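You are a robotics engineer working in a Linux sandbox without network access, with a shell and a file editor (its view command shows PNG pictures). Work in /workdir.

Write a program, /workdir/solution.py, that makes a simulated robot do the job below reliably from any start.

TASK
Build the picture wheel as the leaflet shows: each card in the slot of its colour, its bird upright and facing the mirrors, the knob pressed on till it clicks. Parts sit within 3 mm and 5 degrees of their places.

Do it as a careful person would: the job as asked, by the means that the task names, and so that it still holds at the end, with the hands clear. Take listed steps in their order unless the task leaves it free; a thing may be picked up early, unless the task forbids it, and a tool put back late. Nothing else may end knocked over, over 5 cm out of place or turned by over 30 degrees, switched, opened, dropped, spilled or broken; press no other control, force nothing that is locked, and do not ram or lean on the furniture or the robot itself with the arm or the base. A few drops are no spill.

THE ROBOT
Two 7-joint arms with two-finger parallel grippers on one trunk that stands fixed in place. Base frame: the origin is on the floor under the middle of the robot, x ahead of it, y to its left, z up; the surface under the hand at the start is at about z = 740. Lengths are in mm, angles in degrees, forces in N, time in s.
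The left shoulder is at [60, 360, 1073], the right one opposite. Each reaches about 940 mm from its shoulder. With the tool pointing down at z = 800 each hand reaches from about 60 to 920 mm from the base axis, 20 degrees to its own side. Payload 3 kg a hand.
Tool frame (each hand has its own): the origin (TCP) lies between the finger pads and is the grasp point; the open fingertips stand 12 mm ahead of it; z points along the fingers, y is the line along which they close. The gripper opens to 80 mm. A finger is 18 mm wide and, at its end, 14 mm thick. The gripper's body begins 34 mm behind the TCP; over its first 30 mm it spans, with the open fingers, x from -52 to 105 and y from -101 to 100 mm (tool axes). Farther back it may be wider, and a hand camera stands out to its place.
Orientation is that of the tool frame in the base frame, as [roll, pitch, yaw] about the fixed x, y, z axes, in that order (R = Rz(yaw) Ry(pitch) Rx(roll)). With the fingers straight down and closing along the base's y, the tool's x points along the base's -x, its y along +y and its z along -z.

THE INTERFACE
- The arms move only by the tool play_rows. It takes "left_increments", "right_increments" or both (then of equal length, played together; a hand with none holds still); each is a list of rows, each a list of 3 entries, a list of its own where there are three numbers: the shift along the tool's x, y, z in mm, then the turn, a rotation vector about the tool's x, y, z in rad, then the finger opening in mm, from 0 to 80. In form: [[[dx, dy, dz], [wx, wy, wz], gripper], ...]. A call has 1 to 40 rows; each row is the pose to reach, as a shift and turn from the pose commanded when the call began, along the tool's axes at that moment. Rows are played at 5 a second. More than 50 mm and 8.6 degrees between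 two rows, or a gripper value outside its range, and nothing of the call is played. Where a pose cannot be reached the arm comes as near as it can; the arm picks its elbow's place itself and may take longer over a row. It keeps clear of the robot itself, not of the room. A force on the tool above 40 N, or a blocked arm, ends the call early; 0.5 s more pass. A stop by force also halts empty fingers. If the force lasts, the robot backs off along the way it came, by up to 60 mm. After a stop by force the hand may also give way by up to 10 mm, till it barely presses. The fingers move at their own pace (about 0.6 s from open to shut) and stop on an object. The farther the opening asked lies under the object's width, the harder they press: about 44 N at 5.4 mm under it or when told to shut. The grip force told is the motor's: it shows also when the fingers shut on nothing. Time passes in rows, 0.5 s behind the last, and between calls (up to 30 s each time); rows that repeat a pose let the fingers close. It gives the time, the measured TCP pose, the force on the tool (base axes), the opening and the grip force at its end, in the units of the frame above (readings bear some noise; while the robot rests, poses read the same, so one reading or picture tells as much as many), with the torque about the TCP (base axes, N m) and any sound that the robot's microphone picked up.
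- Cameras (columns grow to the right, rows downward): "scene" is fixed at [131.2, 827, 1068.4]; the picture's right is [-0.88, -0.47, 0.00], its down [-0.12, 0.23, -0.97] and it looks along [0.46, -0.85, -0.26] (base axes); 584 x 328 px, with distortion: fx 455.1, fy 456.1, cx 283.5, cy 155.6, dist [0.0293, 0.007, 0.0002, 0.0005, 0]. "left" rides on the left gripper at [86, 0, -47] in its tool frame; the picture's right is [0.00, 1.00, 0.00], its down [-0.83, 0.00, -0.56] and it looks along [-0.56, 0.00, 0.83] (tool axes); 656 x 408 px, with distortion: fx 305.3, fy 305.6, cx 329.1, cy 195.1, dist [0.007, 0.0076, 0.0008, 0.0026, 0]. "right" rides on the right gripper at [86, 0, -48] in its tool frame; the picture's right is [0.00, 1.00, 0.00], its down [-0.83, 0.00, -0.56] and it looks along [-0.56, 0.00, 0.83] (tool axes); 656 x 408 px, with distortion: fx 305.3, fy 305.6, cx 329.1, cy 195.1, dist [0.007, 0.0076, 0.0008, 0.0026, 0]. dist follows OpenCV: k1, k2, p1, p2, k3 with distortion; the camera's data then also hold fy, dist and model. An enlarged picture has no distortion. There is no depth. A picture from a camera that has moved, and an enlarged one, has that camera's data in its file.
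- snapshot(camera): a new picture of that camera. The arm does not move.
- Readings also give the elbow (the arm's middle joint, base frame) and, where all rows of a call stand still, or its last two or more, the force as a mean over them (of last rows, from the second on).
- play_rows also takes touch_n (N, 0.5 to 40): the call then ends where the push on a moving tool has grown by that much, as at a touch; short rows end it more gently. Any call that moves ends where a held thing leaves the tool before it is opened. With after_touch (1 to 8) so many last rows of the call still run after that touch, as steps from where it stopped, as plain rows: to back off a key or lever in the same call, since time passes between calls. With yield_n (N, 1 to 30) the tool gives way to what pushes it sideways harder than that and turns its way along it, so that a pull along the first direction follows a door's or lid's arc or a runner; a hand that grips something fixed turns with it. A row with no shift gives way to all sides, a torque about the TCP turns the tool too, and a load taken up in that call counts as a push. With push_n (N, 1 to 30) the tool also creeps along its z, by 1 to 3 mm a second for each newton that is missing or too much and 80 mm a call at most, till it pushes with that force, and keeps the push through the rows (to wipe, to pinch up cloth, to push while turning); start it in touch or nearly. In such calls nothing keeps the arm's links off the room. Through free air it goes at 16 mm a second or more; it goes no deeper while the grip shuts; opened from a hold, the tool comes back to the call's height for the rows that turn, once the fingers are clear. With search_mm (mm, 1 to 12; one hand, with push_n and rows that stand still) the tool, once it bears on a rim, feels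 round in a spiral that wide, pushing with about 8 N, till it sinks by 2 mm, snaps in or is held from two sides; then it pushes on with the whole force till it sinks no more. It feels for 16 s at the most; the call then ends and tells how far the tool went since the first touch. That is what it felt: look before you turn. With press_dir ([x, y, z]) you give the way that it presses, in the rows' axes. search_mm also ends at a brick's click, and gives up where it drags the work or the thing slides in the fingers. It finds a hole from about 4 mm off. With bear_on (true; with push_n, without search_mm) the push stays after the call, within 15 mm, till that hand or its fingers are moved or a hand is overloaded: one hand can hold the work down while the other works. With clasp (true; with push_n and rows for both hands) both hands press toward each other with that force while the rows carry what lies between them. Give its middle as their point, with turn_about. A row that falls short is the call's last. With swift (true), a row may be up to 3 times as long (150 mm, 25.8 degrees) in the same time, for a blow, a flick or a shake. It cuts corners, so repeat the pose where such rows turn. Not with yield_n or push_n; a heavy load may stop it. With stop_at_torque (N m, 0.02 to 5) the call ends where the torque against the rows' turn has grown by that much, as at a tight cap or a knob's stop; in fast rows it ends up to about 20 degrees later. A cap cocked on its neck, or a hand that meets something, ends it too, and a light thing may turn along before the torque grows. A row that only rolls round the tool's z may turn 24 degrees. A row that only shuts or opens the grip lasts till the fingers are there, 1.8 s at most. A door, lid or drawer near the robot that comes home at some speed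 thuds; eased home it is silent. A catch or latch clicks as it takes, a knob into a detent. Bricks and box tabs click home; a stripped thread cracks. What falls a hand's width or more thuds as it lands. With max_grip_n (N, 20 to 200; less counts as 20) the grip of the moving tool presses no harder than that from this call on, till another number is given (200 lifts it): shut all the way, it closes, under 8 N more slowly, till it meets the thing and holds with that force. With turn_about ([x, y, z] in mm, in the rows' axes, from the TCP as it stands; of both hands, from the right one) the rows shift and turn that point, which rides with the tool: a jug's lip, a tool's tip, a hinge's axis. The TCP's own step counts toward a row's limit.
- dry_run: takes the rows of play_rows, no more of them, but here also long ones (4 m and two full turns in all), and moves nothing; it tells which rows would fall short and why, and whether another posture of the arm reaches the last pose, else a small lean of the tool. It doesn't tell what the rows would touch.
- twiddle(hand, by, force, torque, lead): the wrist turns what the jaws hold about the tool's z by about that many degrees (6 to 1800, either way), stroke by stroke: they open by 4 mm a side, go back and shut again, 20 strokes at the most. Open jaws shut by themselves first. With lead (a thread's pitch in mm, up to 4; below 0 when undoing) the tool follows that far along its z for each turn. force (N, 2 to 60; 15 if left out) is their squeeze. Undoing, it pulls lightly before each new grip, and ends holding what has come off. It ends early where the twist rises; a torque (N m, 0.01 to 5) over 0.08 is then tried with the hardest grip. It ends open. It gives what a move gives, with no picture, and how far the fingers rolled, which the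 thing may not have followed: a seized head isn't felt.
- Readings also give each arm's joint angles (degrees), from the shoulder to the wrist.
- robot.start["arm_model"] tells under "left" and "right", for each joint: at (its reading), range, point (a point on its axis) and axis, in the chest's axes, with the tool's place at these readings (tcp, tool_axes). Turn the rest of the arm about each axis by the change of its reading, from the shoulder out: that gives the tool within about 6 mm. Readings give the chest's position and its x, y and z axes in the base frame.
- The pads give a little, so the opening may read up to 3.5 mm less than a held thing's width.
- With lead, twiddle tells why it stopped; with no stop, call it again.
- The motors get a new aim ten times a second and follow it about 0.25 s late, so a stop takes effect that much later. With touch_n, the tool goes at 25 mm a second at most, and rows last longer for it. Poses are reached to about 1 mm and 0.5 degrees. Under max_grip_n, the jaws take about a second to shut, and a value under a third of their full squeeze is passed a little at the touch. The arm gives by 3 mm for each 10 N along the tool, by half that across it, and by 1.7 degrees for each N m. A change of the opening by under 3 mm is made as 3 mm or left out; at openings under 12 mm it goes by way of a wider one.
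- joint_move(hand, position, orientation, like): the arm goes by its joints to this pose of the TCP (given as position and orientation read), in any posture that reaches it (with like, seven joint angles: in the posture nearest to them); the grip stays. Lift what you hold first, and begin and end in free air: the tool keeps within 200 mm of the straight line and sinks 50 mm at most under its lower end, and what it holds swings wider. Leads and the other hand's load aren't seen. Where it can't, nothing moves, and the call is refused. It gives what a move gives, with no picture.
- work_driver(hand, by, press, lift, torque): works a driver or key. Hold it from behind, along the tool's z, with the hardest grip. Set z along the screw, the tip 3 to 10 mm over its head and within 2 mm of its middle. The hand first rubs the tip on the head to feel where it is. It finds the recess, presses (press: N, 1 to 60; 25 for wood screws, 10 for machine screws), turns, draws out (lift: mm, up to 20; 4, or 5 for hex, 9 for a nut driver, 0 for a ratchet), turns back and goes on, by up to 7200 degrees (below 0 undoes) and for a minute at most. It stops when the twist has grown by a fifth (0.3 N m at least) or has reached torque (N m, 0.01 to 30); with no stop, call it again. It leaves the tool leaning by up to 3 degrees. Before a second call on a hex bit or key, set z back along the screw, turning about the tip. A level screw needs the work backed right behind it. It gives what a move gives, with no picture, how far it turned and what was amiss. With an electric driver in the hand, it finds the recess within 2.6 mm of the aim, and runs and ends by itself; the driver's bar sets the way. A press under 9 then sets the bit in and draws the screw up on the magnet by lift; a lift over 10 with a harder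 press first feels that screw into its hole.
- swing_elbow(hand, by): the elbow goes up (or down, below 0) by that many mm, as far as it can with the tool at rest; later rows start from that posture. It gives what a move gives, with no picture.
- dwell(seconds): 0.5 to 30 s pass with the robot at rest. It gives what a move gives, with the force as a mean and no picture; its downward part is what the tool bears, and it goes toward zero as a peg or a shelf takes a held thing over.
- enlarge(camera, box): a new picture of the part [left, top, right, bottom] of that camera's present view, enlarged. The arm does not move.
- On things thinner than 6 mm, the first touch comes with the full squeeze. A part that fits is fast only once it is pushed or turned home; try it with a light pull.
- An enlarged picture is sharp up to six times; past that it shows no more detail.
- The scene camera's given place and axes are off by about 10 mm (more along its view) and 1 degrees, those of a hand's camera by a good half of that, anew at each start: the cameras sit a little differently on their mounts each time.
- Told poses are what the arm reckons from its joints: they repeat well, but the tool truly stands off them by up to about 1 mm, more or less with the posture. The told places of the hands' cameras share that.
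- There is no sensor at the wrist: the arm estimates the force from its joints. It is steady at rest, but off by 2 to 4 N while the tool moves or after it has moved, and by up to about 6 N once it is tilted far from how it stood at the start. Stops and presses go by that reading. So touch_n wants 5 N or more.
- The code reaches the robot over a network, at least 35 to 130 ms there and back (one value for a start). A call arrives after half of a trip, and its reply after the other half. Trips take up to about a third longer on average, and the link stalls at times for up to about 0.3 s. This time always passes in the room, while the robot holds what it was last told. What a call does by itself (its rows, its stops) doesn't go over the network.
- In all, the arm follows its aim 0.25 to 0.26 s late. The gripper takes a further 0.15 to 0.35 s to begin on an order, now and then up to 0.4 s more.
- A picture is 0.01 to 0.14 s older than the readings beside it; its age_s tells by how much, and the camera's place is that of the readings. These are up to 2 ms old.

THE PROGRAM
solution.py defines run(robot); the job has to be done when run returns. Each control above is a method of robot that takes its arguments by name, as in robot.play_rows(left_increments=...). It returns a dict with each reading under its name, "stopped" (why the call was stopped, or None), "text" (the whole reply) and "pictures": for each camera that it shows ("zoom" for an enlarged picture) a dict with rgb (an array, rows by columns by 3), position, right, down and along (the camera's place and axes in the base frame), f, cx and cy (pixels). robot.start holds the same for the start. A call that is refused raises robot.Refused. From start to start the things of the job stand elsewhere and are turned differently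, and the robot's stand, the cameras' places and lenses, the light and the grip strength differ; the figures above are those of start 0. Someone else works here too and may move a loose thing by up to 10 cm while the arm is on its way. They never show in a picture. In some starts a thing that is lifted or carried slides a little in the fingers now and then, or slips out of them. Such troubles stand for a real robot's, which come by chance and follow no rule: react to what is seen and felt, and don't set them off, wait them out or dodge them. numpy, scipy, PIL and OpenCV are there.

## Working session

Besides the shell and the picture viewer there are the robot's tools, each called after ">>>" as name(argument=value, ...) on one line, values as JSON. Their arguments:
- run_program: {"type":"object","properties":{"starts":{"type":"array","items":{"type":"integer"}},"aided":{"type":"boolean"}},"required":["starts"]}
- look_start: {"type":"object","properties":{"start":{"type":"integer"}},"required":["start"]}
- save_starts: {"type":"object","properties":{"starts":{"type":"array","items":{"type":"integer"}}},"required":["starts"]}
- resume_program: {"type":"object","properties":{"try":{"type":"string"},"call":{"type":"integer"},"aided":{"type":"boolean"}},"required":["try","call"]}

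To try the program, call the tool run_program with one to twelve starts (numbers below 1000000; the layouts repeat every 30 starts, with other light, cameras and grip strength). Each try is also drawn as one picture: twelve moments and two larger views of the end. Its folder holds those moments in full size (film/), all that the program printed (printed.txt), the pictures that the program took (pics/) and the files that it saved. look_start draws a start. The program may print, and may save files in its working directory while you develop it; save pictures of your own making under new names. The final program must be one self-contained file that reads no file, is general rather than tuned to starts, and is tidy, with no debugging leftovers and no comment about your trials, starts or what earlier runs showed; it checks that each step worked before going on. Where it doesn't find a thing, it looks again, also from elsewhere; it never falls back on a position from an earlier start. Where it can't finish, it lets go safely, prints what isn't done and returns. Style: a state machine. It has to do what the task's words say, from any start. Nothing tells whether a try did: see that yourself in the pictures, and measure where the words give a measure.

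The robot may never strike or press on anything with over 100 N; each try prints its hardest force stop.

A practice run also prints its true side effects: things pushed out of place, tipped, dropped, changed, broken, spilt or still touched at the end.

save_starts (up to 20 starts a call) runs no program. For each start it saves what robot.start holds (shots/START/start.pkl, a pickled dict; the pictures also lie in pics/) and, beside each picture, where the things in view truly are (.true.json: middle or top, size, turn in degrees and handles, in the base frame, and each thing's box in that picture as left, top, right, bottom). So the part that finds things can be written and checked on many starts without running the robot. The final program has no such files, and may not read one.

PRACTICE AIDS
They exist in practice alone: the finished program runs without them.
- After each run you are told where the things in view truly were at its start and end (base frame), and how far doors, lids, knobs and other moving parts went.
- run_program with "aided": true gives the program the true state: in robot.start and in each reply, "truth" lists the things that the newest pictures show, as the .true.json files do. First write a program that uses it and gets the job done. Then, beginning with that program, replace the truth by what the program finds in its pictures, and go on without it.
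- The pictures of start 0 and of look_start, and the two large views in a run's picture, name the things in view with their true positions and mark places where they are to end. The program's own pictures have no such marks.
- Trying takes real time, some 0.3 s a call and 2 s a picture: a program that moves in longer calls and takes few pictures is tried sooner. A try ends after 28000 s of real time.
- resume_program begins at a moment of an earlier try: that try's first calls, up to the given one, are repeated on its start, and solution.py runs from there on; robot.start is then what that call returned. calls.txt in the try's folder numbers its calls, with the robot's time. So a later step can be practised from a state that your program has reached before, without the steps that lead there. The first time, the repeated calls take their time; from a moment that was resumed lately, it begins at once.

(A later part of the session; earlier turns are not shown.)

```bash
cd /workdir && cp tmp/final_052.py solution.py && wc -l src/*.py && cat dev/build.py && cat src/a_head.py src/b_models.py
```

```text
    97 src/a_head.py
    82 src/b_models.py
   124 src/c_parts.py
   255 src/d_fit.py
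   176 src/e_find.py
   238 src/f_hand.py
   194 src/g_scene.py
   877 src/h_job.py
  2043 total
"""build.py [final] [RUN@CALL[@state] ...] [extra.py]"""
import sys,glob,re,pickle,base64
s=''.join(open(f).read() if i==0 else '\n'+open(f).read() for i,f in enumerate(sorted(glob.glob('/workdir/src/*.py'))))
s=re.sub(r'\n{4,}','\n\n\n',s).rstrip()+'\n'
if 'final' not in sys.argv: s+=open('/workdir/dev/hooks.py').read()
def resume_text(run,call,state=None):
    snap=[x for x in pickle.load(open(f'/workdir/runs/{run}/snaps.pkl','rb')) if x[0]==call and state in (None,x[1])][-1]
    L=pickle.load(open(f'/workdir/runs/{run}/rec.pkl','rb'))
    last=[{k:v for k,v in e[2].items() if k.startswith(('left_','right_'))} for e in L[:call+1] if isinstance(e[2],dict) and 'left_position' in e[2]][-1]
    print('resume at',snap[:2])
    clock=[e[2]['clock'] for e in L[:call+1] if isinstance(e[2],dict) and 'clock' in e[2]][-1]
    return '\nimport base64\n_RESUMES.append(_pk.loads(base64.b64decode(%r)))\n'%base64.b64encode(pickle.dumps((snap,last,clock)))
if __name__=='__main__':
    A=sys.argv[1:]
    for a in A:
        if '@' in a:
            f=a.split('@'); s+=resume_text(f[0],int(f[1]),f[2] if len(f)>2 else None)
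    for a in A:
        if a.endswith('.py'): s+=open(a).read()
    open('/workdir/solution.py','w').write(s); compile(s,'solution.py','exec'); print(len(s.split('\n')),'lines')
"""Builds the picture wheel: bearing, platter, mirror drum, eight bird cards and the knob.

Every part is found by its colour and then measured by fitting its outline to enlarged pictures of
the hand cameras, which calibrate themselves on the foot. The left hand threads on bearing and
platter, the right hand the rest, and whichever hand is free watches from the side; a part that lies
the wrong way round is passed from hand to hand. A state machine takes the leaflet's steps in order,
checks each in new pictures before it goes on, and looks for a part anew if it has moved or slipped.
Lengths are in mm and angles in degrees; a pose is a 4 x 4 matrix in the base frame.
"""
import functools
import itertools

import cv2
import numpy as np
from scipy.interpolate import RegularGridInterpolator
from scipy.spatial import ConvexHull
from scipy.spatial.transform import Rotation

# ---------------------------------------------------------------- geometry

X, Y, Z = np.eye(3)


def first(items):
    return items[0]


def unit(v):
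    return np.asarray(v, float) / max(np.linalg.norm(v), 1e-9)


def turn(axis, degrees):
    return Rotation.from_rotvec(unit(axis) * np.radians(degrees)).as_matrix()


def pose(place=(0, 0, 0), axes=np.eye(3)):
    matrix = np.eye(4)
    matrix[:3, :3], matrix[:3, 3] = axes, place
    return matrix


def inverse(matrix):
    return np.linalg.inv(matrix)


def carry(matrix, points):
    return np.asarray(points, float) @ matrix[:3, :3].T + matrix[:3, 3]


def shifted(matrix, by):
    return pose(matrix[:3, 3] + by, matrix[:3, :3])


def gap(a, b):
    """Distance between the origins of two poses."""
    return float(np.linalg.norm(a[:3, 3] - b[:3, 3]))


def twist(a, b):
    """Angle between the axes of two poses."""
    return float(np.degrees(Rotation.from_matrix(a[:3, :3].T @ b[:3, :3]).magnitude()))


def angle(a, b):
    return float(np.degrees(np.arccos(np.clip(unit(a) @ unit(b), -1, 1))))


def bearing_of(v):
    return float(np.degrees(np.arctan2(v[1], v[0])))


def toward(degrees):
    return turn(Z, degrees) @ X


def wrap(degrees, period=360.0):
    return (degrees + period / 2) % period - period / 2


def align(a, b):
    """The smallest rotation that takes direction a to direction b."""
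    axis = np.cross(a, b)
    if np.linalg.norm(axis) < 1e-9:
        axis = np.cross(a, X if abs(unit(a)[0]) < 0.9 else Y)
    return turn(axis, angle(a, b))


def tool_axes(yaw, pitch=0.0):
    """Fingers down with the camera facing yaw; a positive pitch swings the fingers that way."""
    return turn(Z, yaw) @ turn(Y, -pitch) @ np.diag([-1.0, 1.0, -1.0])


def yaw_of(tool):
    """The yaw that the tool has once it is swung upright the shortest way."""
    (x, y, z), across = tool[:3, 2], tool[:3, 1]
    return bearing_of(across[:2] + across[2] * np.array([x, y]) / max(1 - z, 1e-6)) - 90


# ---------------------------------------------------------------- what the parts look like

# For each colour of card, in the order of the slots: its hue, the spread of that, and the bounds of its strength.
HUES = {"red": (1, 11, 0.52, 2), "orange": (23, 10, 0.55, 2), "yellow": (47, 11, 0.55, 2), "green": (115, 28, 0.3, 2),
        "teal": (179, 22, 0.3, 2), "blue": (224, 20, 0.3, 2), "purple": (279, 22, 0.3, 2),
        "pink": (336, 22, 0.17, 0.76)}
COLOURS = tuple(HUES)


def logs(rgb):
    return np.log(np.asarray(rgb, np.float32) + 8)


def hue_and_strength(rgb):
    rgb = np.asarray(rgb, np.float32)
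    red, green, blue = rgb[..., 0], rgb[..., 1], rgb[..., 2]
    hue = cv2.cvtColor(rgb.reshape(-1, 1, 3), cv2.COLOR_RGB2HSV)[:, 0, 0].reshape(red.shape)
    high, low = np.maximum(np.maximum(red, green), blue), np.minimum(np.minimum(red, green), blue)
    return hue, (high - low) / (high + 12)


def cue(name, rgb):
    """A measure that is about 1 higher on the named kind of surface than round it."""
    if name in HUES:
        hue, strength = hue_and_strength(rgb)
        middle, spread, weak, strong = HUES[name]
        in_bounds = np.clip(np.minimum(strength - weak, strong - strength) / 0.18, 0, 1)
        return in_bounds * np.clip(1.6 - np.abs(wrap(hue - middle)) / spread, 0, 1)
    if name.startswith("not "):
        return -cue(name[4:], rgb)
    if name == "vivid":
        return hue_and_strength(rgb)[1] * 4.0
    log = logs(rgb)
    red, green, blue = log[..., 0], log[..., 1], log[..., 2]
    if name == "dark":
        return -(red + green + blue) * 0.8
    if name == "brass":
        return (green - blue) * 2.5
    return (red - green) * (3.5 if name == "wood" else 2.0)


class Shape:
    """A convex solid, or a one-sided flat patch, and the cue that marks its outline.

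    With glancing, the outline counts only if the view does, or does not, glance along the +x side.
    """

    def __init__(self, points, mark=None, facing=None, glancing=None):
        self.points, self.mark, self.facing, self.glancing = np.asarray(points, float), mark, facing, glancing
        self.cloud = None
        self.planes = None if facing is not None else np.unique(ConvexHull(self.points).equations.round(5), axis=0)
        self.centre = self.points.mean(axis=0)
        self.radius = np.linalg.norm(self.points - self.centre, axis=1).max()

    def moved(self, to, marked=True):
        facing = None if self.facing is None else to[:3, :3] @ self.facing
        return Shape(carry(to, self.points), self.mark if marked else None, facing)


def ring(radius, z, sides=48):
    steps = (np.arange(sides) + 0.5) * 2 * np.pi / sides
    return np.column_stack([radius * np.cos(steps), radius * np.sin(steps), np.full(sides, z)])


def lathe(*profile, sides=48):
    return np.vstack([ring(radius, z, sides) for radius, z in profile])


def octagon(*profile):
    return lathe(*[(half / np.cos(np.pi / 8), z) for half, z in profile], sides=8)


def box(xs, ys, zs):
    return np.array([(x, y, z) for x in xs for y in ys for z in zs], float)


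def sphere(radius, count=300):
    z = 1 - (2 * np.arange(count) + 1) / count
    around = np.arange(count) * np.pi * (3 - np.sqrt(5))
    return radius * np.column_stack([np.sqrt(1 - z * z) * np.cos(around), np.sqrt(1 - z * z) * np.sin(around), z])
```

```bash
cd /workdir && cat src/c_parts.py src/e_find.py
```

```text
# Each part's z is its axis. Bearing and knob have their origin in the middle, the others at the foot.
# A card's x points out of its picture, the knob's hole opens toward -z, and the red slot lies at +x.
TIP_HEIGHT, SLOT_RADIUS, DISC, SLOT_DEPTH, CARD_HEIGHT = 119.0, 70.0, 6.0, 9.0, 52.0
SEAT = {"bearing": 35.0, "platter": 40.0, "drum": 46.0, "knob": 121.0}
UNDERSIDE = {"bearing": 5.0, "knob": 11.0}
BOARD, FOOT_RADIUS, RIM = 8.0, 60.0, 85.0

TIP = Shape(lathe((3, 109), (3, 118), (2, TIP_HEIGHT), sides=24), "any")
SPINDLE = [Shape(lathe((4, 30), (4, 109), sides=24), "any"), TIP]
SLOTS = [pose(axes=turn(Z, -45 * k)) @ pose((SLOT_RADIUS, 0, DISC), turn(Z, 180)) for k in range(8)]
SLOT_BLOCK = box((-6.8, 6.8), (-23.5, 23.5), (0, SLOT_DEPTH))
HOLDER = Shape(box((-5.5, 5.5), (-23.5, 23.5), (0, SLOT_DEPTH)))
MODELS = {
    "foot": [Shape(lathe((59.8, 0), (60, 1), (60, 8), (55, 11.8)), "wood"), Shape(lathe((17, 12), (17, 30)))] + SPINDLE,
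    "bearing": [Shape(lathe((13.4, -5), (14, -4.4), (14, 4.4), (13.4, 5)), "brass"),
                Shape(ring(5.4, 5, 32), "any", Z), Shape(ring(5.4, -5, 32), "any", -Z)],
    "platter": [Shape(octagon((15, DISC), (15, 28))), Shape(lathe((RIM, 0), (RIM, 5), (84, DISC)), "dark")]
               + [Shape(carry(slot, SLOT_BLOCK), "vivid") for slot in SLOTS],
    "drum": [Shape(octagon((33.3, 3.2), (33.3, 46.7))), Shape(octagon((34, 46.7), (34, 50)), "dark"),
             Shape(lathe((12.9, 50), (12.9, 61.3), (12.2, 62)), "brass"),
             Shape(octagon((33.9, 0.05), (33.9, 3.2)), "any"),
             Shape(octagon((16.4, 0)), "dark", -Z)],
    "knob": [Shape(sphere(11.98), "ball")],
}
for _colour in COLOURS:
    MODELS[_colour] = [Shape(box((-1.5, 1.5), (-19.9, 19.9), (0.05, CARD_HEIGHT - 0.05)), _colour, None, False),
                       Shape(box((1.6,), (-17.15, 17.15), (12.9, 49.05)), "not " + _colour, X, False),
                       Shape(box((-1.5, 1.6), (-19.9, 19.9), (CARD_HEIGHT,)), _colour, Z, True),
                       *(Shape(box((-1.5, 1.6), (y,), (0, CARD_HEIGHT)), _colour, np.sign(y) * Y, True)
                         for y in (-20, 20))]
MIDDLE = {"foot": 59.0, "bearing": 0.0, "platter": 10.0, "drum": 45.0, "knob": 0.0, **dict.fromkeys(COLOURS, 28.0)}
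EXTENT = {"foot": 75.0, "bearing": 24.0, "platter": 92.0, "drum": 52.0, "knob": 21.0, **dict.fromkeys(COLOURS, 38.0)}

PALM = [Shape(box((-23, 23), (-102, 102), (-34, -100))), Shape(box((-53, -28), (-22, 22), (-44, -90))),
        Shape(box((66, 106), (-17, 17), (-29, -68))), Shape(box((20, 75), (-10, 10), (-46, -85))),
        Shape(lathe((52, -95), (60, -260), sides=8))]


@functools.lru_cache(maxsize=64)
def fingers(opening):
    inner = opening / 2
    pad = box((-9.5, 9.5), (inner - 0.3, inner + 14), (-9, 12))
    shank = np.vstack([box((-10.5, 10.5), (inner + 6, inner + 16), (-9,)),
                       box((-12, 12), (inner + 6, inner + 32), (-34,))])
    return [Shape(points * (1, side, 1)) for side in (1, -1) for points in (pad, shank)]


# For each part: the height of the grasp point in its frame, and the force of the grip.
GRIPS = {"bearing": (8.5, 30), "platter": (25, 50), "drum": (46, 40), "knob": (7.0, 60),
         **dict.fromkeys(COLOURS, (47, 30))}
# The eight ways in which a card may lie in one place; the first four have the same outline.
CARD_WAYS = [pose(Z * CARD_HEIGHT / 2, turn(Z, face) @ turn(X, spin)) @ pose(-Z * CARD_HEIGHT / 2)
             for spin in (0, 180, 90, 270) for face in (0, 180)]


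def grips(name):
    """Ways to take a part other than the knob, as poses of the tool in its frame."""
    height = GRIPS[name][0]
    if name in COLOURS:
        for flip in CARD_WAYS[:4]:
            yield flip @ pose(Z * height, tool_axes(-90))
            yield from (flip @ pose(Z * height, tool_axes(yaw, pitch)) for yaw in (90, -90) for pitch in (22, -22))
            yield from (flip @ pose(Z * 22, turn(X, 90)) @ pose(Z * 15, tool_axes(yaw)) for yaw in (90, -90))
            for (z, spin), pitch in itertools.product(((18, 0), (18, 180), (26, 90)), (0, 14, -22, -42)):
                tips = pose((2, 0, z), turn(X, spin) @ tool_axes(0, 90 + pitch))
                yield flip @ tips @ pose((-7 * np.sign(pitch), 0, -11.8))
        return
    for end in [pose()] + [pose(Z * 50, turn(X, 180))] * (name == "drum"):
        for yaw, pitch in itertools.product(range(0, 360, 5 if name == "bearing" else 45), (0, 12, -12, 24, -24)):
            yield end @ pose(Z * (height + abs(pitch) / 8 * (name != "drum")), tool_axes(yaw, pitch))
            if name == "drum" and abs(pitch) < 20:
                yield end @ pose(Z * 13, tool_axes(yaw, 90 + pitch)) @ pose(-Z * 8)


def span(name, hold):
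    """The width of a part between the fingers, and the opening with which they go round it."""
    width = float(np.ptp(carry(hold, MODELS[name][0].points)[:, 1]))
    return width, min(80.0, width + 14)


def by_edges(name, hold):
    return name in COLOURS and abs(hold[1, 0]) < 0.7


def lean(hold):
    """How far a tool is from pointing down the axis of what it holds."""
    return angle(hold[:3, 2], -Z)


def middle_of(name, at):
    return carry(at, Z * MIDDLE[name])


def lowest(shapes, at):
    return min(carry(at, shape.points)[:, 2].min() for shape in shapes)


def cloud(shapes, at):
    """Points a few millimetres apart on the edges and faces of solid shapes."""
    parts = []
    for shape in shapes:
        if shape.planes is not None:
            if shape.cloud is None:
                corners = shape.points[ConvexHull(shape.points).simplices]
                steps = int(np.clip(np.ptp(shape.points, axis=0).max() / 4, 2, 60))
                mixes = np.array([(i, j, steps - i - j) for i in range(steps + 1) for j in range(steps + 1 - i)])
                points = np.vstack([shape.points, (mixes / steps @ corners).reshape(-1, 3)])
                cell = max(3.0, np.ptp(shape.points, axis=0).max() / 35)
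                shape.cloud = points[np.unique(np.round(points / cell), axis=0, return_index=True)[1]]
            parts.append(shape.cloud)
    return carry(at, np.vstack(parts))


def clearance(shapes, at, points):
    """Roughly how far these solids, at a pose, stay from a cloud of points."""
    local = carry(inverse(at), points)
    least = 50.0
    for shape in shapes:
        near = local[np.all((local > shape.points.min(axis=0) - 50) & (local < shape.points.max(axis=0) + 50), axis=1)]
        if len(near) and shape.planes is not None:
            least = min(least, (near @ shape.planes[:, :3].T + shape.planes[:, 3]).max(axis=1).min())
    return least


# ---------------------------------------------------------------- finding things in one picture

WORKSPACE = ((230.0, 1050.0), (-620.0, 620.0))
LEAFLET_WIDTH = 420.0
GOOD = 0.5


def stain(name, rgb):
    """How much each pixel, from 0 to 1, has the colour of the named thing."""
    if name in COLOURS:
        return cue(name, rgb)
    log = logs(rgb)
    warm, blue, light = log[..., 0] - log[..., 1], log[..., 2] - log[..., 1], rgb.max(axis=-1)
    table = (warm < 0.02) & (warm > -0.42) & (blue < 0.1) & (blue > -0.42) & (light < 240)
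    usual, tint = (np.median(light[table]), np.median(blue[table])) if table.mean() > 0.03 else (120.0, -0.14)
    brass = (blue < -0.8) & (warm > 0.15) & (warm < 0.75)
    paper = (np.abs(warm - 0.04) < 0.1) & (np.abs(blue - tint - 0.09) < 0.11) & (light > 1.2 * usual)
    if name == "table":
        found = table & ~paper
    elif name == "paper":
        found = paper
    elif name == "foot":
        found = (warm > 0.3) & (warm < 0.85) & (blue > -0.85) & (blue < -0.15) & (light < 1.6 * usual)
    elif name == "bearing":
        found = brass
    elif name == "knob":
        found = (warm > 0.8) & (blue > -0.6) & (blue < 0.15)
    else:
        found = (light < 1.15 * usual) & (warm > -0.02) & (warm < 0.4) & (blue > -0.28) & (blue < 0.3)
        found |= brass & (name == "drum")
    return found.astype(np.float32)


def from_above(view, picture, z, cell):
    """A one-channel picture laid onto a level: the map, where it is known, and its cells' places."""
    xs, ys = (np.arange(low, high, cell) for low, high in WORKSPACE)
    places = np.stack([*np.meshgrid(xs, ys, indexing="ij"), np.full((len(xs), len(ys)), z)], axis=-1)
    pixels = view.project(places).astype(np.float32)
    known = view.shows(pixels, 0) & ((places - view.place) @ view.axes[:, 2] > 20)
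    return cv2.remap(picture, pixels, None, cv2.INTER_LINEAR) * known, known, places


def covered(view, bodies):
    """Marks the pixels that these bodies take up."""
    mask = np.zeros(view.rgb.shape[:2], np.uint8)
    for body in bodies:
        for shape in body.shapes:
            pixels = np.clip(view.project(carry(body.pose, shape.points)), -2e4, 2e4)
            cv2.fillConvexPoly(mask, cv2.convexHull(pixels.round().astype(np.int32)), 1)
    return cv2.dilate(mask, np.ones((5, 5), np.uint8)) > 0


def bare_table(view, table, ignored=()):
    """A grid of places on the table, and a function that tells how far it is bare round any place."""
    bare, _, places = from_above(view, np.maximum(stain("table", view.rgb), covered(view, ignored)), table, 3.0)
    space = 3.0 * cv2.distanceTransform((cv2.blur(bare, (3, 3)) > 0.7).astype(np.uint8), cv2.DIST_L2, 5)
    lookup = RegularGridInterpolator((places[:, 0, 0], places[0, :, 1]), space, bounds_error=False, fill_value=0.0)
    return places, lambda points: lookup(points[..., :2])


def without_specks(mask, size):
    return cv2.morphologyEx(mask, cv2.MORPH_OPEN, np.ones((size, size), np.uint8))


def disc_filter(radius):
    steps = np.arange(-int(radius) - 1, int(radius) + 2)
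    kernel = (np.hypot(*np.meshgrid(steps, steps)) <= radius).astype(np.float32)
    return kernel / kernel.sum()


def spots_of(view, name, z, radius, count, where):
    """Places on a level where a round patch of the thing's colour stands out in the marked pixels, the best first."""
    cell = max(1.5, radius / 12)
    picture = stain(name, view.rgb) * where
    if name in COLOURS:
        picture = cv2.GaussianBlur(picture, (0, 0), 1.5)
    laid, _, places = from_above(view, picture, z, cell)
    inner, outer = (cv2.filter2D(laid, -1, disc_filter(radius * k / cell)) for k in (1, 1.4))
    score = inner - (1.96 * outer - inner) / 0.96
    found = []
    while len(found) < count and score.max() > (0.012 if name in COLOURS else 0.15):
        row, column = np.unravel_index(np.argmax(score), score.shape)
        found.append(places[row, column])
        cv2.circle(score, (int(column), int(row)), int(1.3 * radius / cell), 0.0, -1)
    return found


def red_first(views, platter, hidden):
    """Turns a platter's pose by eighths till its slots have their colours; tells how well they do."""
    rim = box((-5.5, 5.5), np.linspace(-20, 20, 6), (SLOT_DEPTH,))
    votes, seen = np.zeros((8, 8)), np.zeros(8)
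    for view in views:
        for k, slot in enumerate(SLOTS):
            points = carry(platter.pose @ slot, rim)
            points = points[view.shows(view.project(points)) & unhidden(view.place, points, hidden + view.hidden)]
            if len(points):
                rgb = view.colours(view.project(points))
                votes[k] += [cue(colour, rgb).sum() for colour in COLOURS]
                seen[k] += len(points)
    scores = [np.trace(np.roll(votes, -k, axis=0)) for k in range(8)]
    platter.pose = platter.pose @ pose(axes=turn(Z, -45 * int(np.argmax(scores))))
    return max(scores) / max(seen.sum(), 12)


def find_leaflet(views, table):
    """A wedge that holds the standing leaflet, from the near edge of its paper; None if unseen."""
    points = []
    for view in views:
        fingers_seen = cv2.dilate(np.uint8(covered(view, view.hidden)), np.ones((15, 15), np.uint8))
        paper = without_specks(stain("paper", view.rgb) * (1 - fingers_seen), 3)
        laid, _, places = from_above(view, paper, table, 3.0)
        green = from_above(view, stain("table", view.rgb), table, 3.0)[0]
        before = cv2.blur(green, (1, 5), anchor=(0, 4))
        edge = (np.roll(laid, -2, axis=0) > 0.5) & (before > 0.7)
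        edge[-2:] = False
        points.append(places[edge])
    points = np.vstack(points)[:, :2]
    best, most = None, 40
    for heading in np.arange(-40, 40.1, 1.0):
        depth = points @ toward(heading)[:2]
        counts, bounds = np.histogram(depth, np.arange(300, 1100, 4.0))
        counts = np.convolve(counts, np.ones(2), "valid")
        if counts.max() > most:
            best, most = (heading, bounds[np.argmax(counts) + 1]), counts.max()
    if best is None:
        return None
    local = points @ turn(Z, best[0])[:2, :2]
    along = np.sort(local[np.abs(local[:, 0] - best[1]) < 6, 1])
    counts = np.searchsorted(along, along + LEAFLET_WIDTH + 8) - np.arange(len(along))
    low, high = np.percentile(along[np.argmax(counts):][:counts.max()], (1, 99))
    spare = max(10.0, LEAFLET_WIDTH - (high - low))
    ends = (low - spare, high + spare)
    wedge = np.vstack([box((0, 200), ends, (0,)), box((170, 200), ends, (268,))])
    return Body([Shape(wedge)], pose(toward(best[0]) * best[1] + Z * table, turn(Z, best[0])))


def clutter(view, tool, inner, outer, table):
    """The share of the fingers' sweep that lies on sharp edges (pegs, holders) or on a board too high for them."""
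    side = [(x, sign * y, 12.0) for sign in (1, -1)
            for x in np.linspace(-10.5, 10.5, 15) for y in np.arange(inner, outer, 1.2)]
    points = carry(tool, side)
    pixels = np.vstack([view.project(points * (1, 1, 0) + Z * (table + z)) for z in (BOARD, 2 * BOARD)])
    step = max(1.5, 0.5 * view.scale(tool[:3, 3]))
    around = logs(view.colours(pixels[:, None] + np.array([(1, 0), (-1, 0), (0, 1), (0, -1)]) * step))
    slope = np.hypot(*(np.abs(around[:, k] - around[:, k + 1]).max(axis=1) for k in (0, 2)))
    board = (stain("table", view.colours(pixels)) == 0) & (points[:, 2].min() < table + BOARD + 0.7)
    return float(np.mean((slope > 0.2) | board))


def find_hole(view, centre):
    """The direction in which the knob's hole opens and how plainly it shows in this view."""
    eye = unit(view.place - centre)
    ways = sphere(1.0, 900)
    ways = ways[ways @ eye > np.cos(np.radians(66))]
    for spacing in (None, 2.5, 1.0):
        if spacing is not None:
            steps = np.radians(spacing) * np.arange(-3, 4)
            ways = box(steps, steps, (1,)) @ align(Z, best).T
            ways /= np.linalg.norm(ways, axis=1, keepdims=True)
        across = np.cross(ways, unit(np.cross(eye, (0.3, 0.5, 0.8))))
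        across /= np.linalg.norm(across, axis=1, keepdims=True)
        frames = np.stack([across, np.cross(ways, across), ways], axis=1)
        levels = []
        for radius, height in ((1.4, 10.0), (2.7, 10.0), (5.6, 10.6)):
            points = centre + ring(radius, height, 16) @ frames
            seen = unhidden(view.place, points.reshape(-1, 3), view.hidden).reshape(-1, 16)
            seen &= (points - centre) @ eye > 2
            levels.append(np.where(seen, logs(view.colours(view.project(points)))[..., 0], np.nan))
        step = np.minimum(levels[2] - np.fmax(levels[0], levels[1]), 1.0)
        usable = np.isfinite(step).sum(axis=1) >= 11
        ranked = np.sort(np.where(np.isfinite(step), step, 0.3), axis=1)
        score = np.where(usable, 0.6 * ranked[:, :6].mean(axis=1) + 0.4 * ranked.mean(axis=1), -1)
        best = ways[np.argmax(score)]
    return best, float(score.max())
```

```bash
cd /workdir && cat src/f_hand.py src/g_scene.py
```

```text
# ---------------------------------------------------------------- moving a hand

WRIST, APPROACH = 150.0, 35.0


class Trouble(Exception):
    """A step did not go as it should."""


class Hand:
    """One arm with its gripper and camera. All hands share one list, whose item is the last reading."""

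    def __init__(self, robot, name, readings):
        self.robot, self.name, self.readings = robot, name, readings
        self.side = 1 if name == "left" else -1
        self.shoulder = np.add(robot.start["chest position"], robot.start["arm_model"][name]["point"][0])
        picture = robot.start["pictures"][name]
        self.mount = Mount(picture, np.array(self.read("position")))
        self.lens = self.tool[:3, :3].T @ camera_axes(picture)
        self.f, self.middle = picture["f"], np.array([picture["cx"], picture["cy"]])
        self.size = np.array(picture["rgb"].shape[1::-1])
        self.opening = 80.0
        self.part, self.hold, self.hold_width = None, None, 0.0
        self.clicked = self.stuck = False

    def read(self, key):
        return self.readings[0][f"{self.name}_{key}"]

    @property
    def tool(self):
        axes = Rotation.from_euler("xyz", self.read("orientation"), degrees=True).as_matrix()
        return pose(self.read("position") + self.mount.offset, axes)

    @property
    def width(self):
        return self.read("grip_width")

    @property
    def eye(self):
        """The camera's pose in the tool frame."""
        return pose(self.lens @ self.mount.place, self.lens @ self.mount.axes)

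    @property
    def load(self):
        """The pose of the part in the fingers."""
        return self.tool @ self.hold

    def shapes(self):
        """Gripper and load, in the tool frame."""
        held = [shape.moved(self.hold, False) for shape in MODELS[self.part]] if self.part else []
        return fingers(max(self.width, self.opening)) + PALM + held

    def body(self):
        return Body(fingers(self.width) + PALM, self.tool)

    def heading(self, at):
        return bearing_of(at[:3, 3] - self.shoulder)

    def roll(self, at):
        """How far a pose turns the last joint from the middle of its range."""
        return wrap(yaw_of(at) - self.heading(at) + 45 * self.side)

    def swing(self, start, end):
        """The change of yaw between two poses, the way round that the wrist allows."""
        return self.roll(end) - self.roll(start) + self.heading(end) - self.heading(start)

    def strain(self, at):
        """By how many millimetres and degrees a pose lies outside what the arm does with ease."""
        arm = carry(at, -Z * 207) - self.shoulder
        arm -= 88 * unit(arm - at[:3, 2] * (arm @ at[:3, 2]))
        length = np.linalg.norm(arm)
        dip = 12 + np.degrees(np.arccos(np.clip((length ** 2 + 393 ** 2 - 327 ** 2) / (2 * length * 393), -1, 1)))
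        bent_back = 90 - angle(at[:3, 2], turn(np.cross(Z, arm), dip - 90) @ arm)
        return max(0, 240 - length, length - 706) + max(0, abs(self.roll(at)) - WRIST) + max(0, bent_back - 27)

    def note(self, reply):
        """Takes in the readings after a move; tells why that stopped, if it did."""
        self.readings[0] = reply
        self.clicked |= any(sound in str(reply.get("heard")) for sound in ("snap", "click"))
        empty = self.width < 0.5 * self.hold_width or "left the tool" in str(reply["stopped"])
        if self.part and self.opening == 0 and empty:
            part, self.part = self.part, None
            raise Trouble(f"the {part} slipped out of the fingers")
        return reply["stopped"]

    def play(self, rows, **options):
        try:
            return self.note(self.robot.play_rows(**{f"{self.name}_increments": rows}, **options))
        except self.robot.Refused as refusal:
            raise Trouble(f"a move was refused: {refusal}") from refusal

    def between(self, start, end, shares):
        """Poses on the way from start to end."""
        swing = self.swing(start, end)
        rest = Rotation.from_matrix(start[:3, :3].T @ turn(Z, -swing) @ end[:3, :3]).as_rotvec()
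        return [pose(start[:3, 3] + share * (end[:3, 3] - start[:3, 3]),
                     turn(Z, share * swing) @ start[:3, :3] @ Rotation.from_rotvec(share * rest).as_matrix())
                for share in shares]

    def midway(self, start, end):
        """A pose halfway. A wrist that swings and tilts far at once may flip over, so it then does each in turn."""
        halfway = self.between(start, end, [0.5])[0]
        if abs(lean(start) - lean(end)) < 45:
            return halfway
        return pose(halfway[:3, 3], tool_axes(yaw_of(max(start, end, key=lean))))

    def move(self, *targets, step=40.0, rest=0, **options):
        """Goes through the poses in straight lines, step mm a row and gently down; tells why it stopped, if it did."""
        path, last = [], self.tool
        for target in targets:
            swing = self.swing(last, target)
            bend = twist(pose(axes=turn(Z, swing)) @ last, target)
            drop = (last - target)[2, 3] * (target is targets[-1])
            count = int(np.ceil(max(gap(last, target) / step, drop / 15.0, (abs(swing) + bend) / 8.0, 1e-3)))
            path += self.between(last, target, np.arange(1, count + 1) / count)
            last = target
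        path += [last] * rest
        origin = self.tool
        while path:
            rows = []
            while path and len(rows) < 40 and (not rows or abs(self.swing(origin, path[0])) < 150):
                last = path.pop(0)
                change = inverse(origin) @ last
                rotation = Rotation.from_matrix(change[:3, :3]).as_rotvec()
                rows.append([change[:3, 3].tolist(), rotation.tolist(), self.opening])
            stopped = self.play(rows, **options)
            if stopped:
                return stopped
            origin = last
        return None

    def reach(self, *targets, within=5.0):
        """Like move, through free air: the last pose has to be reached."""
        for _ in range(2):
            stopped = self.move(*targets)
            if gap(self.tool, targets[-1]) < within and twist(self.tool, targets[-1]) < 0.6 * within:
                return
            if stopped:
                break
            targets = targets[-1:]
        self.stuck = not stopped
        raise Trouble(f"the {self.name} hand did not get where it should")

    def elbow_astray(self):
        joints = self.read("joint angles")
        return self.stuck or abs(joints[2]) > (70 if self.part else 30) or abs(joints[4]) > 115 or joints[5] < -25

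    def axes_at(self, joints):
        """The tool's axes at these joint angles."""
        model = self.robot.start["arm_model"][self.name]
        turns = [turn(axis, joint - at) for axis, at, joint in zip(model["axis"], model["at"], joints)]
        return np.linalg.multi_dot(turns + [np.transpose(model["tool_axes"])])

    def move_joints(self, at, like):
        """Goes to a pose in the posture nearest to these joint angles; tells whether there was a way."""
        orientation = Rotation.from_matrix(at[:3, :3]).as_euler("xyz", degrees=True)
        try:
            self.note(self.robot.joint_move(hand=self.name, position=(at[:3, 3] - self.mount.offset).tolist(),
                                            orientation=orientation.tolist(), like=list(map(float, like))))
        except self.robot.Refused:
            return False
        return True

    def raise_elbow(self, at):
        """Goes to a pose in the arm's plain posture, from which it creeps away as it works; in stages if need be."""
        plain = [-self.side * self.heading(at), 20, 0, 120, 0, 50, self.side * self.roll(at) - 45]
        self.stuck = False
        if not self.move_joints(at, plain):
            for like in np.linspace(self.read("joint angles"), plain, 5)[1:-1]:
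                self.move_joints(pose(at[:3, 3], self.axes_at(like)), like)
            self.move_joints(at, plain)

    def settle(self, target, within=0.45):
        """Takes out most of what is left between the tool and a pose."""
        for _ in range(4):
            if gap(self.tool, target) < within and twist(self.tool, target) < 0.5:
                return
            far = gap(self.tool, target) > 2 or twist(self.tool, target) > 2
            self.move(self.between(self.tool, target, [1.0 if far else 0.7])[0], step=12)

    def lower(self, target, touch=8.0, step=4.0):
        """Goes slowly to a pose till something is met; tells how far short of the pose that left it."""
        way = unit((target - self.tool)[:3, 3])
        for _ in range(2):
            before = np.array(self.read("wrist_force"))
            stopped = self.move(target, step=step, touch_n=touch)
            left = (target - self.tool)[:3, 3] @ way
            if not stopped or left < 1.5 or np.linalg.norm(self.read("wrist_force") - before) > 0.5 * touch:
                break
        return left

    def stay(self, rows, **options):
        self.play([[[0.0] * 3, [0.0] * 3, self.opening]] * rows, **options)

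    def feel_in(self, force):
        """Feels round for the hole that the load bears on, and pushes it down till it sinks no more."""
        self.stay(2, push_n=force, search_mm=3, press_dir=(self.tool[:3, :3].T @ -Z).tolist())

    def grip(self, opening, force=None):
        self.opening = float(opening)
        self.stay(2, **({"max_grip_n": force} if force else {}))

    def release(self, opening):
        self.part = None
        self.grip(min(opening, 80.0))

    def let_go(self, back=APPROACH):
        self.release(self.width + 13)
        self.move(self.tool @ pose(-Z * back), step=12)

    def vantage(self, point, distance, yaw, pitch):
        """The tool's pose from which the camera looks straight at a point."""
        axes = tool_axes(yaw, pitch)
        return pose(point - axes @ (self.eye[:3, 3] + distance * self.eye[:3, 2]), axes)

    def look(self, point=None, radius=None, hidden=()):
        """A picture that holds a ball of this radius round a point, or else the whole view."""
        half, middle = self.size / 2, self.size / 2
        if point is not None:
            local = carry(inverse(self.tool @ self.eye), point)
            if local[2] > 20:
                slant = np.linalg.norm(local) / local[2]
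                half = half * np.clip(radius * slant * self.f / local[2] / half[1], 1 / 6, 1)
                middle = np.clip(self.middle + self.f * local[:2] / local[2], half, self.size - half)
        return self.crop(middle - half, middle + half, hidden)

    def scan(self, closely, hidden):
        """The whole view and then, if asked, its four quarters."""
        yield self.look(hidden=hidden)
        for corner in itertools.product((0, 0.45), repeat=2) if closely else ():
            yield self.crop(self.size * corner, self.size * np.add(corner, 0.55), hidden)

    def crop(self, low, high, hidden):
        corners = np.round(np.concatenate([low, high])).astype(int).tolist()
        picture = self.robot.enlarge(camera=self.name, box=corners)["pictures"]["zoom"]
        return View(picture, self.read("position"), self.mount, [Body(fingers(self.width), self.tool), *hidden])


# ---------------------------------------------------------------- what is known of the table

# For each kind of thing: the height and the radius of its patch of colour, seen from above.
PATCH = {"foot": (8, 58), "platter": (14, 58), "drum": (56, 32), "bearing": (12, 14), "knob": (15, 12),
         **dict.fromkeys(COLOURS, (40, 24))}
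FALLEN = (15, 15, 15, 12, 12, 12)
UNDER_PLATTER = Shape(lathe((RIM, SEAT["platter"] - 12), (RIM, SEAT["platter"] + DISC)))


class Scene:
    """The poses last measured, and what has been built so far. The foot's yaw is the platter's."""

    def __init__(self):
        self.table, self.corners, self.leaflet = 740.0, np.zeros((0, 2)), None
        self.at, self.holders, self.built = {}, {}, []
        self.wheel_shapes = list(MODELS["foot"])

    @staticmethod
    def on_foot(name):
        """A part's place in the frame of the foot."""
        if name in COLOURS:
            return pose(Z * SEAT["platter"]) @ SLOTS[COLOURS.index(name)]
        return pose(Z * SEAT[name])

    def seat(self, name):
        return self.at["foot"] @ self.on_foot(name)

    def set_built(self, names):
        self.built = list(names)
        self.wheel_shapes = MODELS["foot"] + [
            shape.moved(self.on_foot(name), marked=name == "platter" or shape.mark == "brass")
            for name in self.built for shape in MODELS[name]]

    def wheel(self, slack=0.0):
        """The foot with all that is built on it."""
        at = pose((*self.at["foot"][:2, 3], self.table), turn(Z, bearing_of(self.at["foot"][:3, 0])))
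        return Body(self.wheel_shapes, at, (slack, slack, slack / 3, 0.15, 0.15, 2 * slack * ("platter" in self.built)))

    def shapes(self, name):
        return self.wheel_shapes if name == "foot" else MODELS[name] + [HOLDER] * (name in COLOURS)

    def bodies(self, but=None):
        found = [Body(self.shapes(name), at) for name, at in self.at.items() if name != but and name not in self.built]
        return found + [self.leaflet] * (self.leaflet is not None)

    def obstacles(self, but=None):
        bodies = self.bodies(but) + [Body([HOLDER], at) for name, at in self.holders.items() if name != but]
        return np.vstack([cloud(body.shapes, body.pose) for body in bodies] + [np.zeros((1, 3))])

    def over_table(self, view):
        """Adds what a view shows of the table to its known corners, and marks the pixels that look onto it."""
        green, _, places = from_above(view, stain("table", view.rgb), self.table, 5.0)
        points = np.vstack([self.corners, places[without_specks(np.uint8(green > 0.9), 7) > 0, :2]])
        pixels = np.stack(np.meshgrid(*map(np.arange, view.size)), axis=-1)
        if len(points) < 3:
            return np.ones(pixels.shape[:2], bool)
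        hull = ConvexHull(points)
        self.corners = points[hull.vertices]
        outside = view.on_level(pixels, self.table)[..., :2] @ hull.equations[:, :2].T + hull.equations[:, 2]
        return outside.max(axis=-1) < 3

    def lies(self, name, spot):
        """The ways in which a thing may lie near a spot, as bodies to be fitted."""
        if name == "foot":
            height, slack = 0, (12, 12, 3, 0.1, 0.1, 8)
            ways = [turn(Z, yaw) for yaw in ((0, 15, 30) if "platter" in self.built else (0,))]
        elif name == "knob":
            height, slack, ways = 16, (12, 12, 6, 0, 0, 0), [np.eye(3)]
        elif name == "bearing":
            height, slack = 11, (12, 12, 6, 15, 15, 0)
            ways = [np.eye(3)] + [turn(toward(heading), 35) for heading in range(0, 360, 60)]
        elif name in COLOURS:
            height, slack, ways = BOARD, (15, 15, 0.7, 1, 2, 12), [turn(Z, yaw) for yaw in (172, 188)]
        else:
            tilt = 7 if name == "drum" else 2
            height, slack, ways = 5, (12, 12, 4, tilt, tilt, 10), [turn(Z, yaw) for yaw in (0, 11, 22, 34)]
        return [Body(self.shapes(name), pose((*spot[:2], self.table + height), axes), slack) for axes in ways]

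    @staticmethod
    def turned(name, at):
        """The ways round in which a card or the drum may lie at about this pose."""
        ways = CARD_WAYS if name in COLOURS else [pose(), pose(Z * 50, turn(X, 180))]
        return [Body(MODELS[name], at @ way, FALLEN) for way in ways]

    def falls(self, name, centre):
        """The ways in which a card or the drum may have fallen, with its centre at a point."""
        if name == "drum":
            ways = [turn(Z, yaw) @ turn(Y, 90) for yaw in range(0, 360, 20)]
            ways += [turn(Z, yaw) @ turn(Y, 180) for yaw in (0, 15, 30)]
        else:
            ways = [turn(Z, yaw) @ turn(Y, tilt) for yaw in range(0, 360, 20)
                    for tilt in (-90, -55, 55, 90) if tilt < 90 or yaw < 180]
            ways += [turn(Z, yaw) @ turn(X, spin) for yaw in range(0, 180, 20) for spin in (0, 90)]
        return [Body(MODELS[name], pose(centre, axes) @ pose(-Z * 26), FALLEN) for axes in ways]

    def recognise(self, views, name, bodies, reach, loose=0.15):
        """The best fit of any of these bodies to the views."""
        among = self.bodies(but=name)
        best = max((fit(views, [body], reach, among, loose, rounds=4) for body in bodies),
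                   key=lambda body: body.quality ** 2 * body.support)
        fit(views, [best], max(1.5, 4 * np.max(loose)), among, np.maximum(loose, 0.4), rounds=4)
        if name == "platter" or (name == "foot" and "platter" in self.built):
            lift = self.on_foot("platter") if name == "foot" else pose()
            platter = Body(MODELS["platter"], best.pose @ lift)
            best.quality *= red_first(views, platter, among + [best]) > 0.3
            best.pose = platter.pose @ inverse(lift)
        return best

    def recognise_loose(self, views, name, bodies, reach):
        """Like recognise, but a fit that rests on few edges, or sinks into the table or the wheel, is worth nothing."""
        body = self.recognise(views, name, bodies, reach)
        depth = self.table - lowest(body.shapes, body.pose)
        if name in COLOURS:
            in_slot = gap(body.pose, self.seat(name)) < 12
            solid = [shape for shape in self.wheel_shapes if not (in_slot and shape.mark == "vivid")]
            solid += [UNDER_PLATTER] * ("platter" in self.built)
            depth = max(depth, -clearance(solid, self.at["foot"], cloud(body.shapes, body.pose)))
        body.quality *= body.support > 20 * len(views) and depth < (2.9 if self.built and len(views) > 1 else 12)
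        return body

    def identify(self, views, name, rough, reach):
        """The thing near a rough pose, as it usually stands or else as it may have fallen."""
        usual = self.lies(name, rough[:3, 3])
        may_fall = name in COLOURS + ("drum",)
        if not may_fall or angle(rough[:3, 2], Z) < 20:
            usual.append(Body(usual[0].shapes, rough, usual[0].slack))
        body = self.recognise_loose(views, name, usual, reach)
        if may_fall and body.quality < 0.7:
            ways = self.falls(name, carry(rough, Z * 26)) + self.turned(name, rough)
            fallen = self.recognise_loose(views, name, ways, 1.5 * reach)
            fallen = self.recognise_loose(views, name, self.turned(name, fallen.pose), reach)
            usual = [each for height in (0, 26, 52) for each in self.lies(name, carry(fallen.pose, Z * height))]
            body = max(body, self.recognise_loose(views, name, usual, reach), key=lambda each: each.quality)
            body = fallen if fallen.quality > body.quality + 0.1 else body
        return body

    def sightings(self, view, name, fallen=False):
        """What may be the thing in a wide view, the likeliest first."""
        kind = "platter" if name == "foot" and "platter" in self.built else name
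        height, radius = PATCH[kind]
        level = self.table + height + (SEAT["platter"] if kind != name else 0)
        if name in COLOURS and "platter" in self.built:
            alike = [Body([Shape(SLOT_BLOCK)], self.seat(name))] + [self.leaflet] * (self.leaflet is not None)
        else:
            alike = [body for body in self.bodies(but=name) if HOLDER not in body.shapes]
        found = []
        for spot in spots_of(view, kind, level, radius, 4, self.over_table(view) & ~covered(view, alike)):
            found.append(self.recognise([view], name, self.lies(name, spot), 16))
            if fallen and found[-1].quality < 0.7 and name in COLOURS + ("drum",):
                on_wheel = np.linalg.norm((spot - self.at["foot"][:3, 3])[:2]) < 100
                for rest in (36,) if name == "drum" else (6, 65)[:1 + on_wheel]:
                    centre = view.on_level(view.project(spot), self.table + rest)
                    found.append(self.recognise_loose([view], name, self.falls(name, centre), 20))
        return sorted((body for body in found if body.quality > 0.3), key=lambda body: -body.quality)

    def seated_fit(self, views, name):
        """The part as the views show it, in its place on the wheel or caught a little above it."""
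        built = self.built
        self.set_built([each for each in built if each != name])
        among = self.bodies(but="foot") + [Body(MODELS[name], self.seat(name))]
        wheel = fit(views, [self.wheel(1.5)], 4, among, loose=0.6)
        if wheel.quality > GOOD:
            self.at["foot"] = wheel.pose
        seat = self.seat(name)
        if name in COLOURS:
            home = [Body(MODELS[name], seat @ pose(axes=turn(Y, by)), (0.4, 0.8, 0.5, 1, 2, 1)) for by in (0, -5, 5)]
            high = [Body(MODELS[name], shifted(seat, Z * up), (1.5, 2, 2, 4, 3, 3)) for up in (4, 9)]
        else:
            turns = [turn(Z, yaw) for yaw in {"platter": (0, 15, 30), "drum": (0, 15, 30)}.get(name, (0,))]
            tilt, spin = (0, 0) if name == "knob" else (1.5, 6)
            home = [Body(MODELS[name], seat @ pose(axes=each), (0.7, 0.7, 2, tilt, tilt, spin)) for each in turns]
            high = [Body(MODELS[name], seat @ pose(Z * up, each), (1.5, 1.5, 5, 2 * tilt, 2 * tilt, spin))
                    for up in {"knob": (5, 10), "drum": (11, 22, 50)}.get(name, (15, 30, 45, 60, 75)) for each in turns]
        part = self.recognise(views, name, home, 3)
        if part.quality < 0.7:
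            other = self.recognise(views, name, high, 6)
            part = other if other.quality > part.quality + 0.08 else part
        self.set_built(built)
        return part

    def off_rim(self, name):
        """How far a card that lies flat on the table stays outside the platter's rim; infinite for any other."""
        points = cloud(MODELS[name], self.at[name]) - self.at["foot"][:3, 3]
        return np.linalg.norm(points[:, :2], axis=1).min() - RIM if points[:, 2].max() < 2 * BOARD else np.inf

    def is_threaded(self, name, at):
        """Whether bearing or platter has passed the spindle's shoulder."""
        return name in ("bearing", "platter") and at[2, 3] - UNDERSIDE.get(name, 0) < self.table + TIP_HEIGHT - 14

    def is_seated(self, name, part):
        off = carry(inverse(self.seat(name)), part.place)
        upright = name == "knob" or angle(part.pose[:3, 2], Z) < (8 if name in COLOURS else 4)
        return part.quality > GOOD and upright and np.hypot(*off[:2]) < 2.5 and off[2] < 2.2
```

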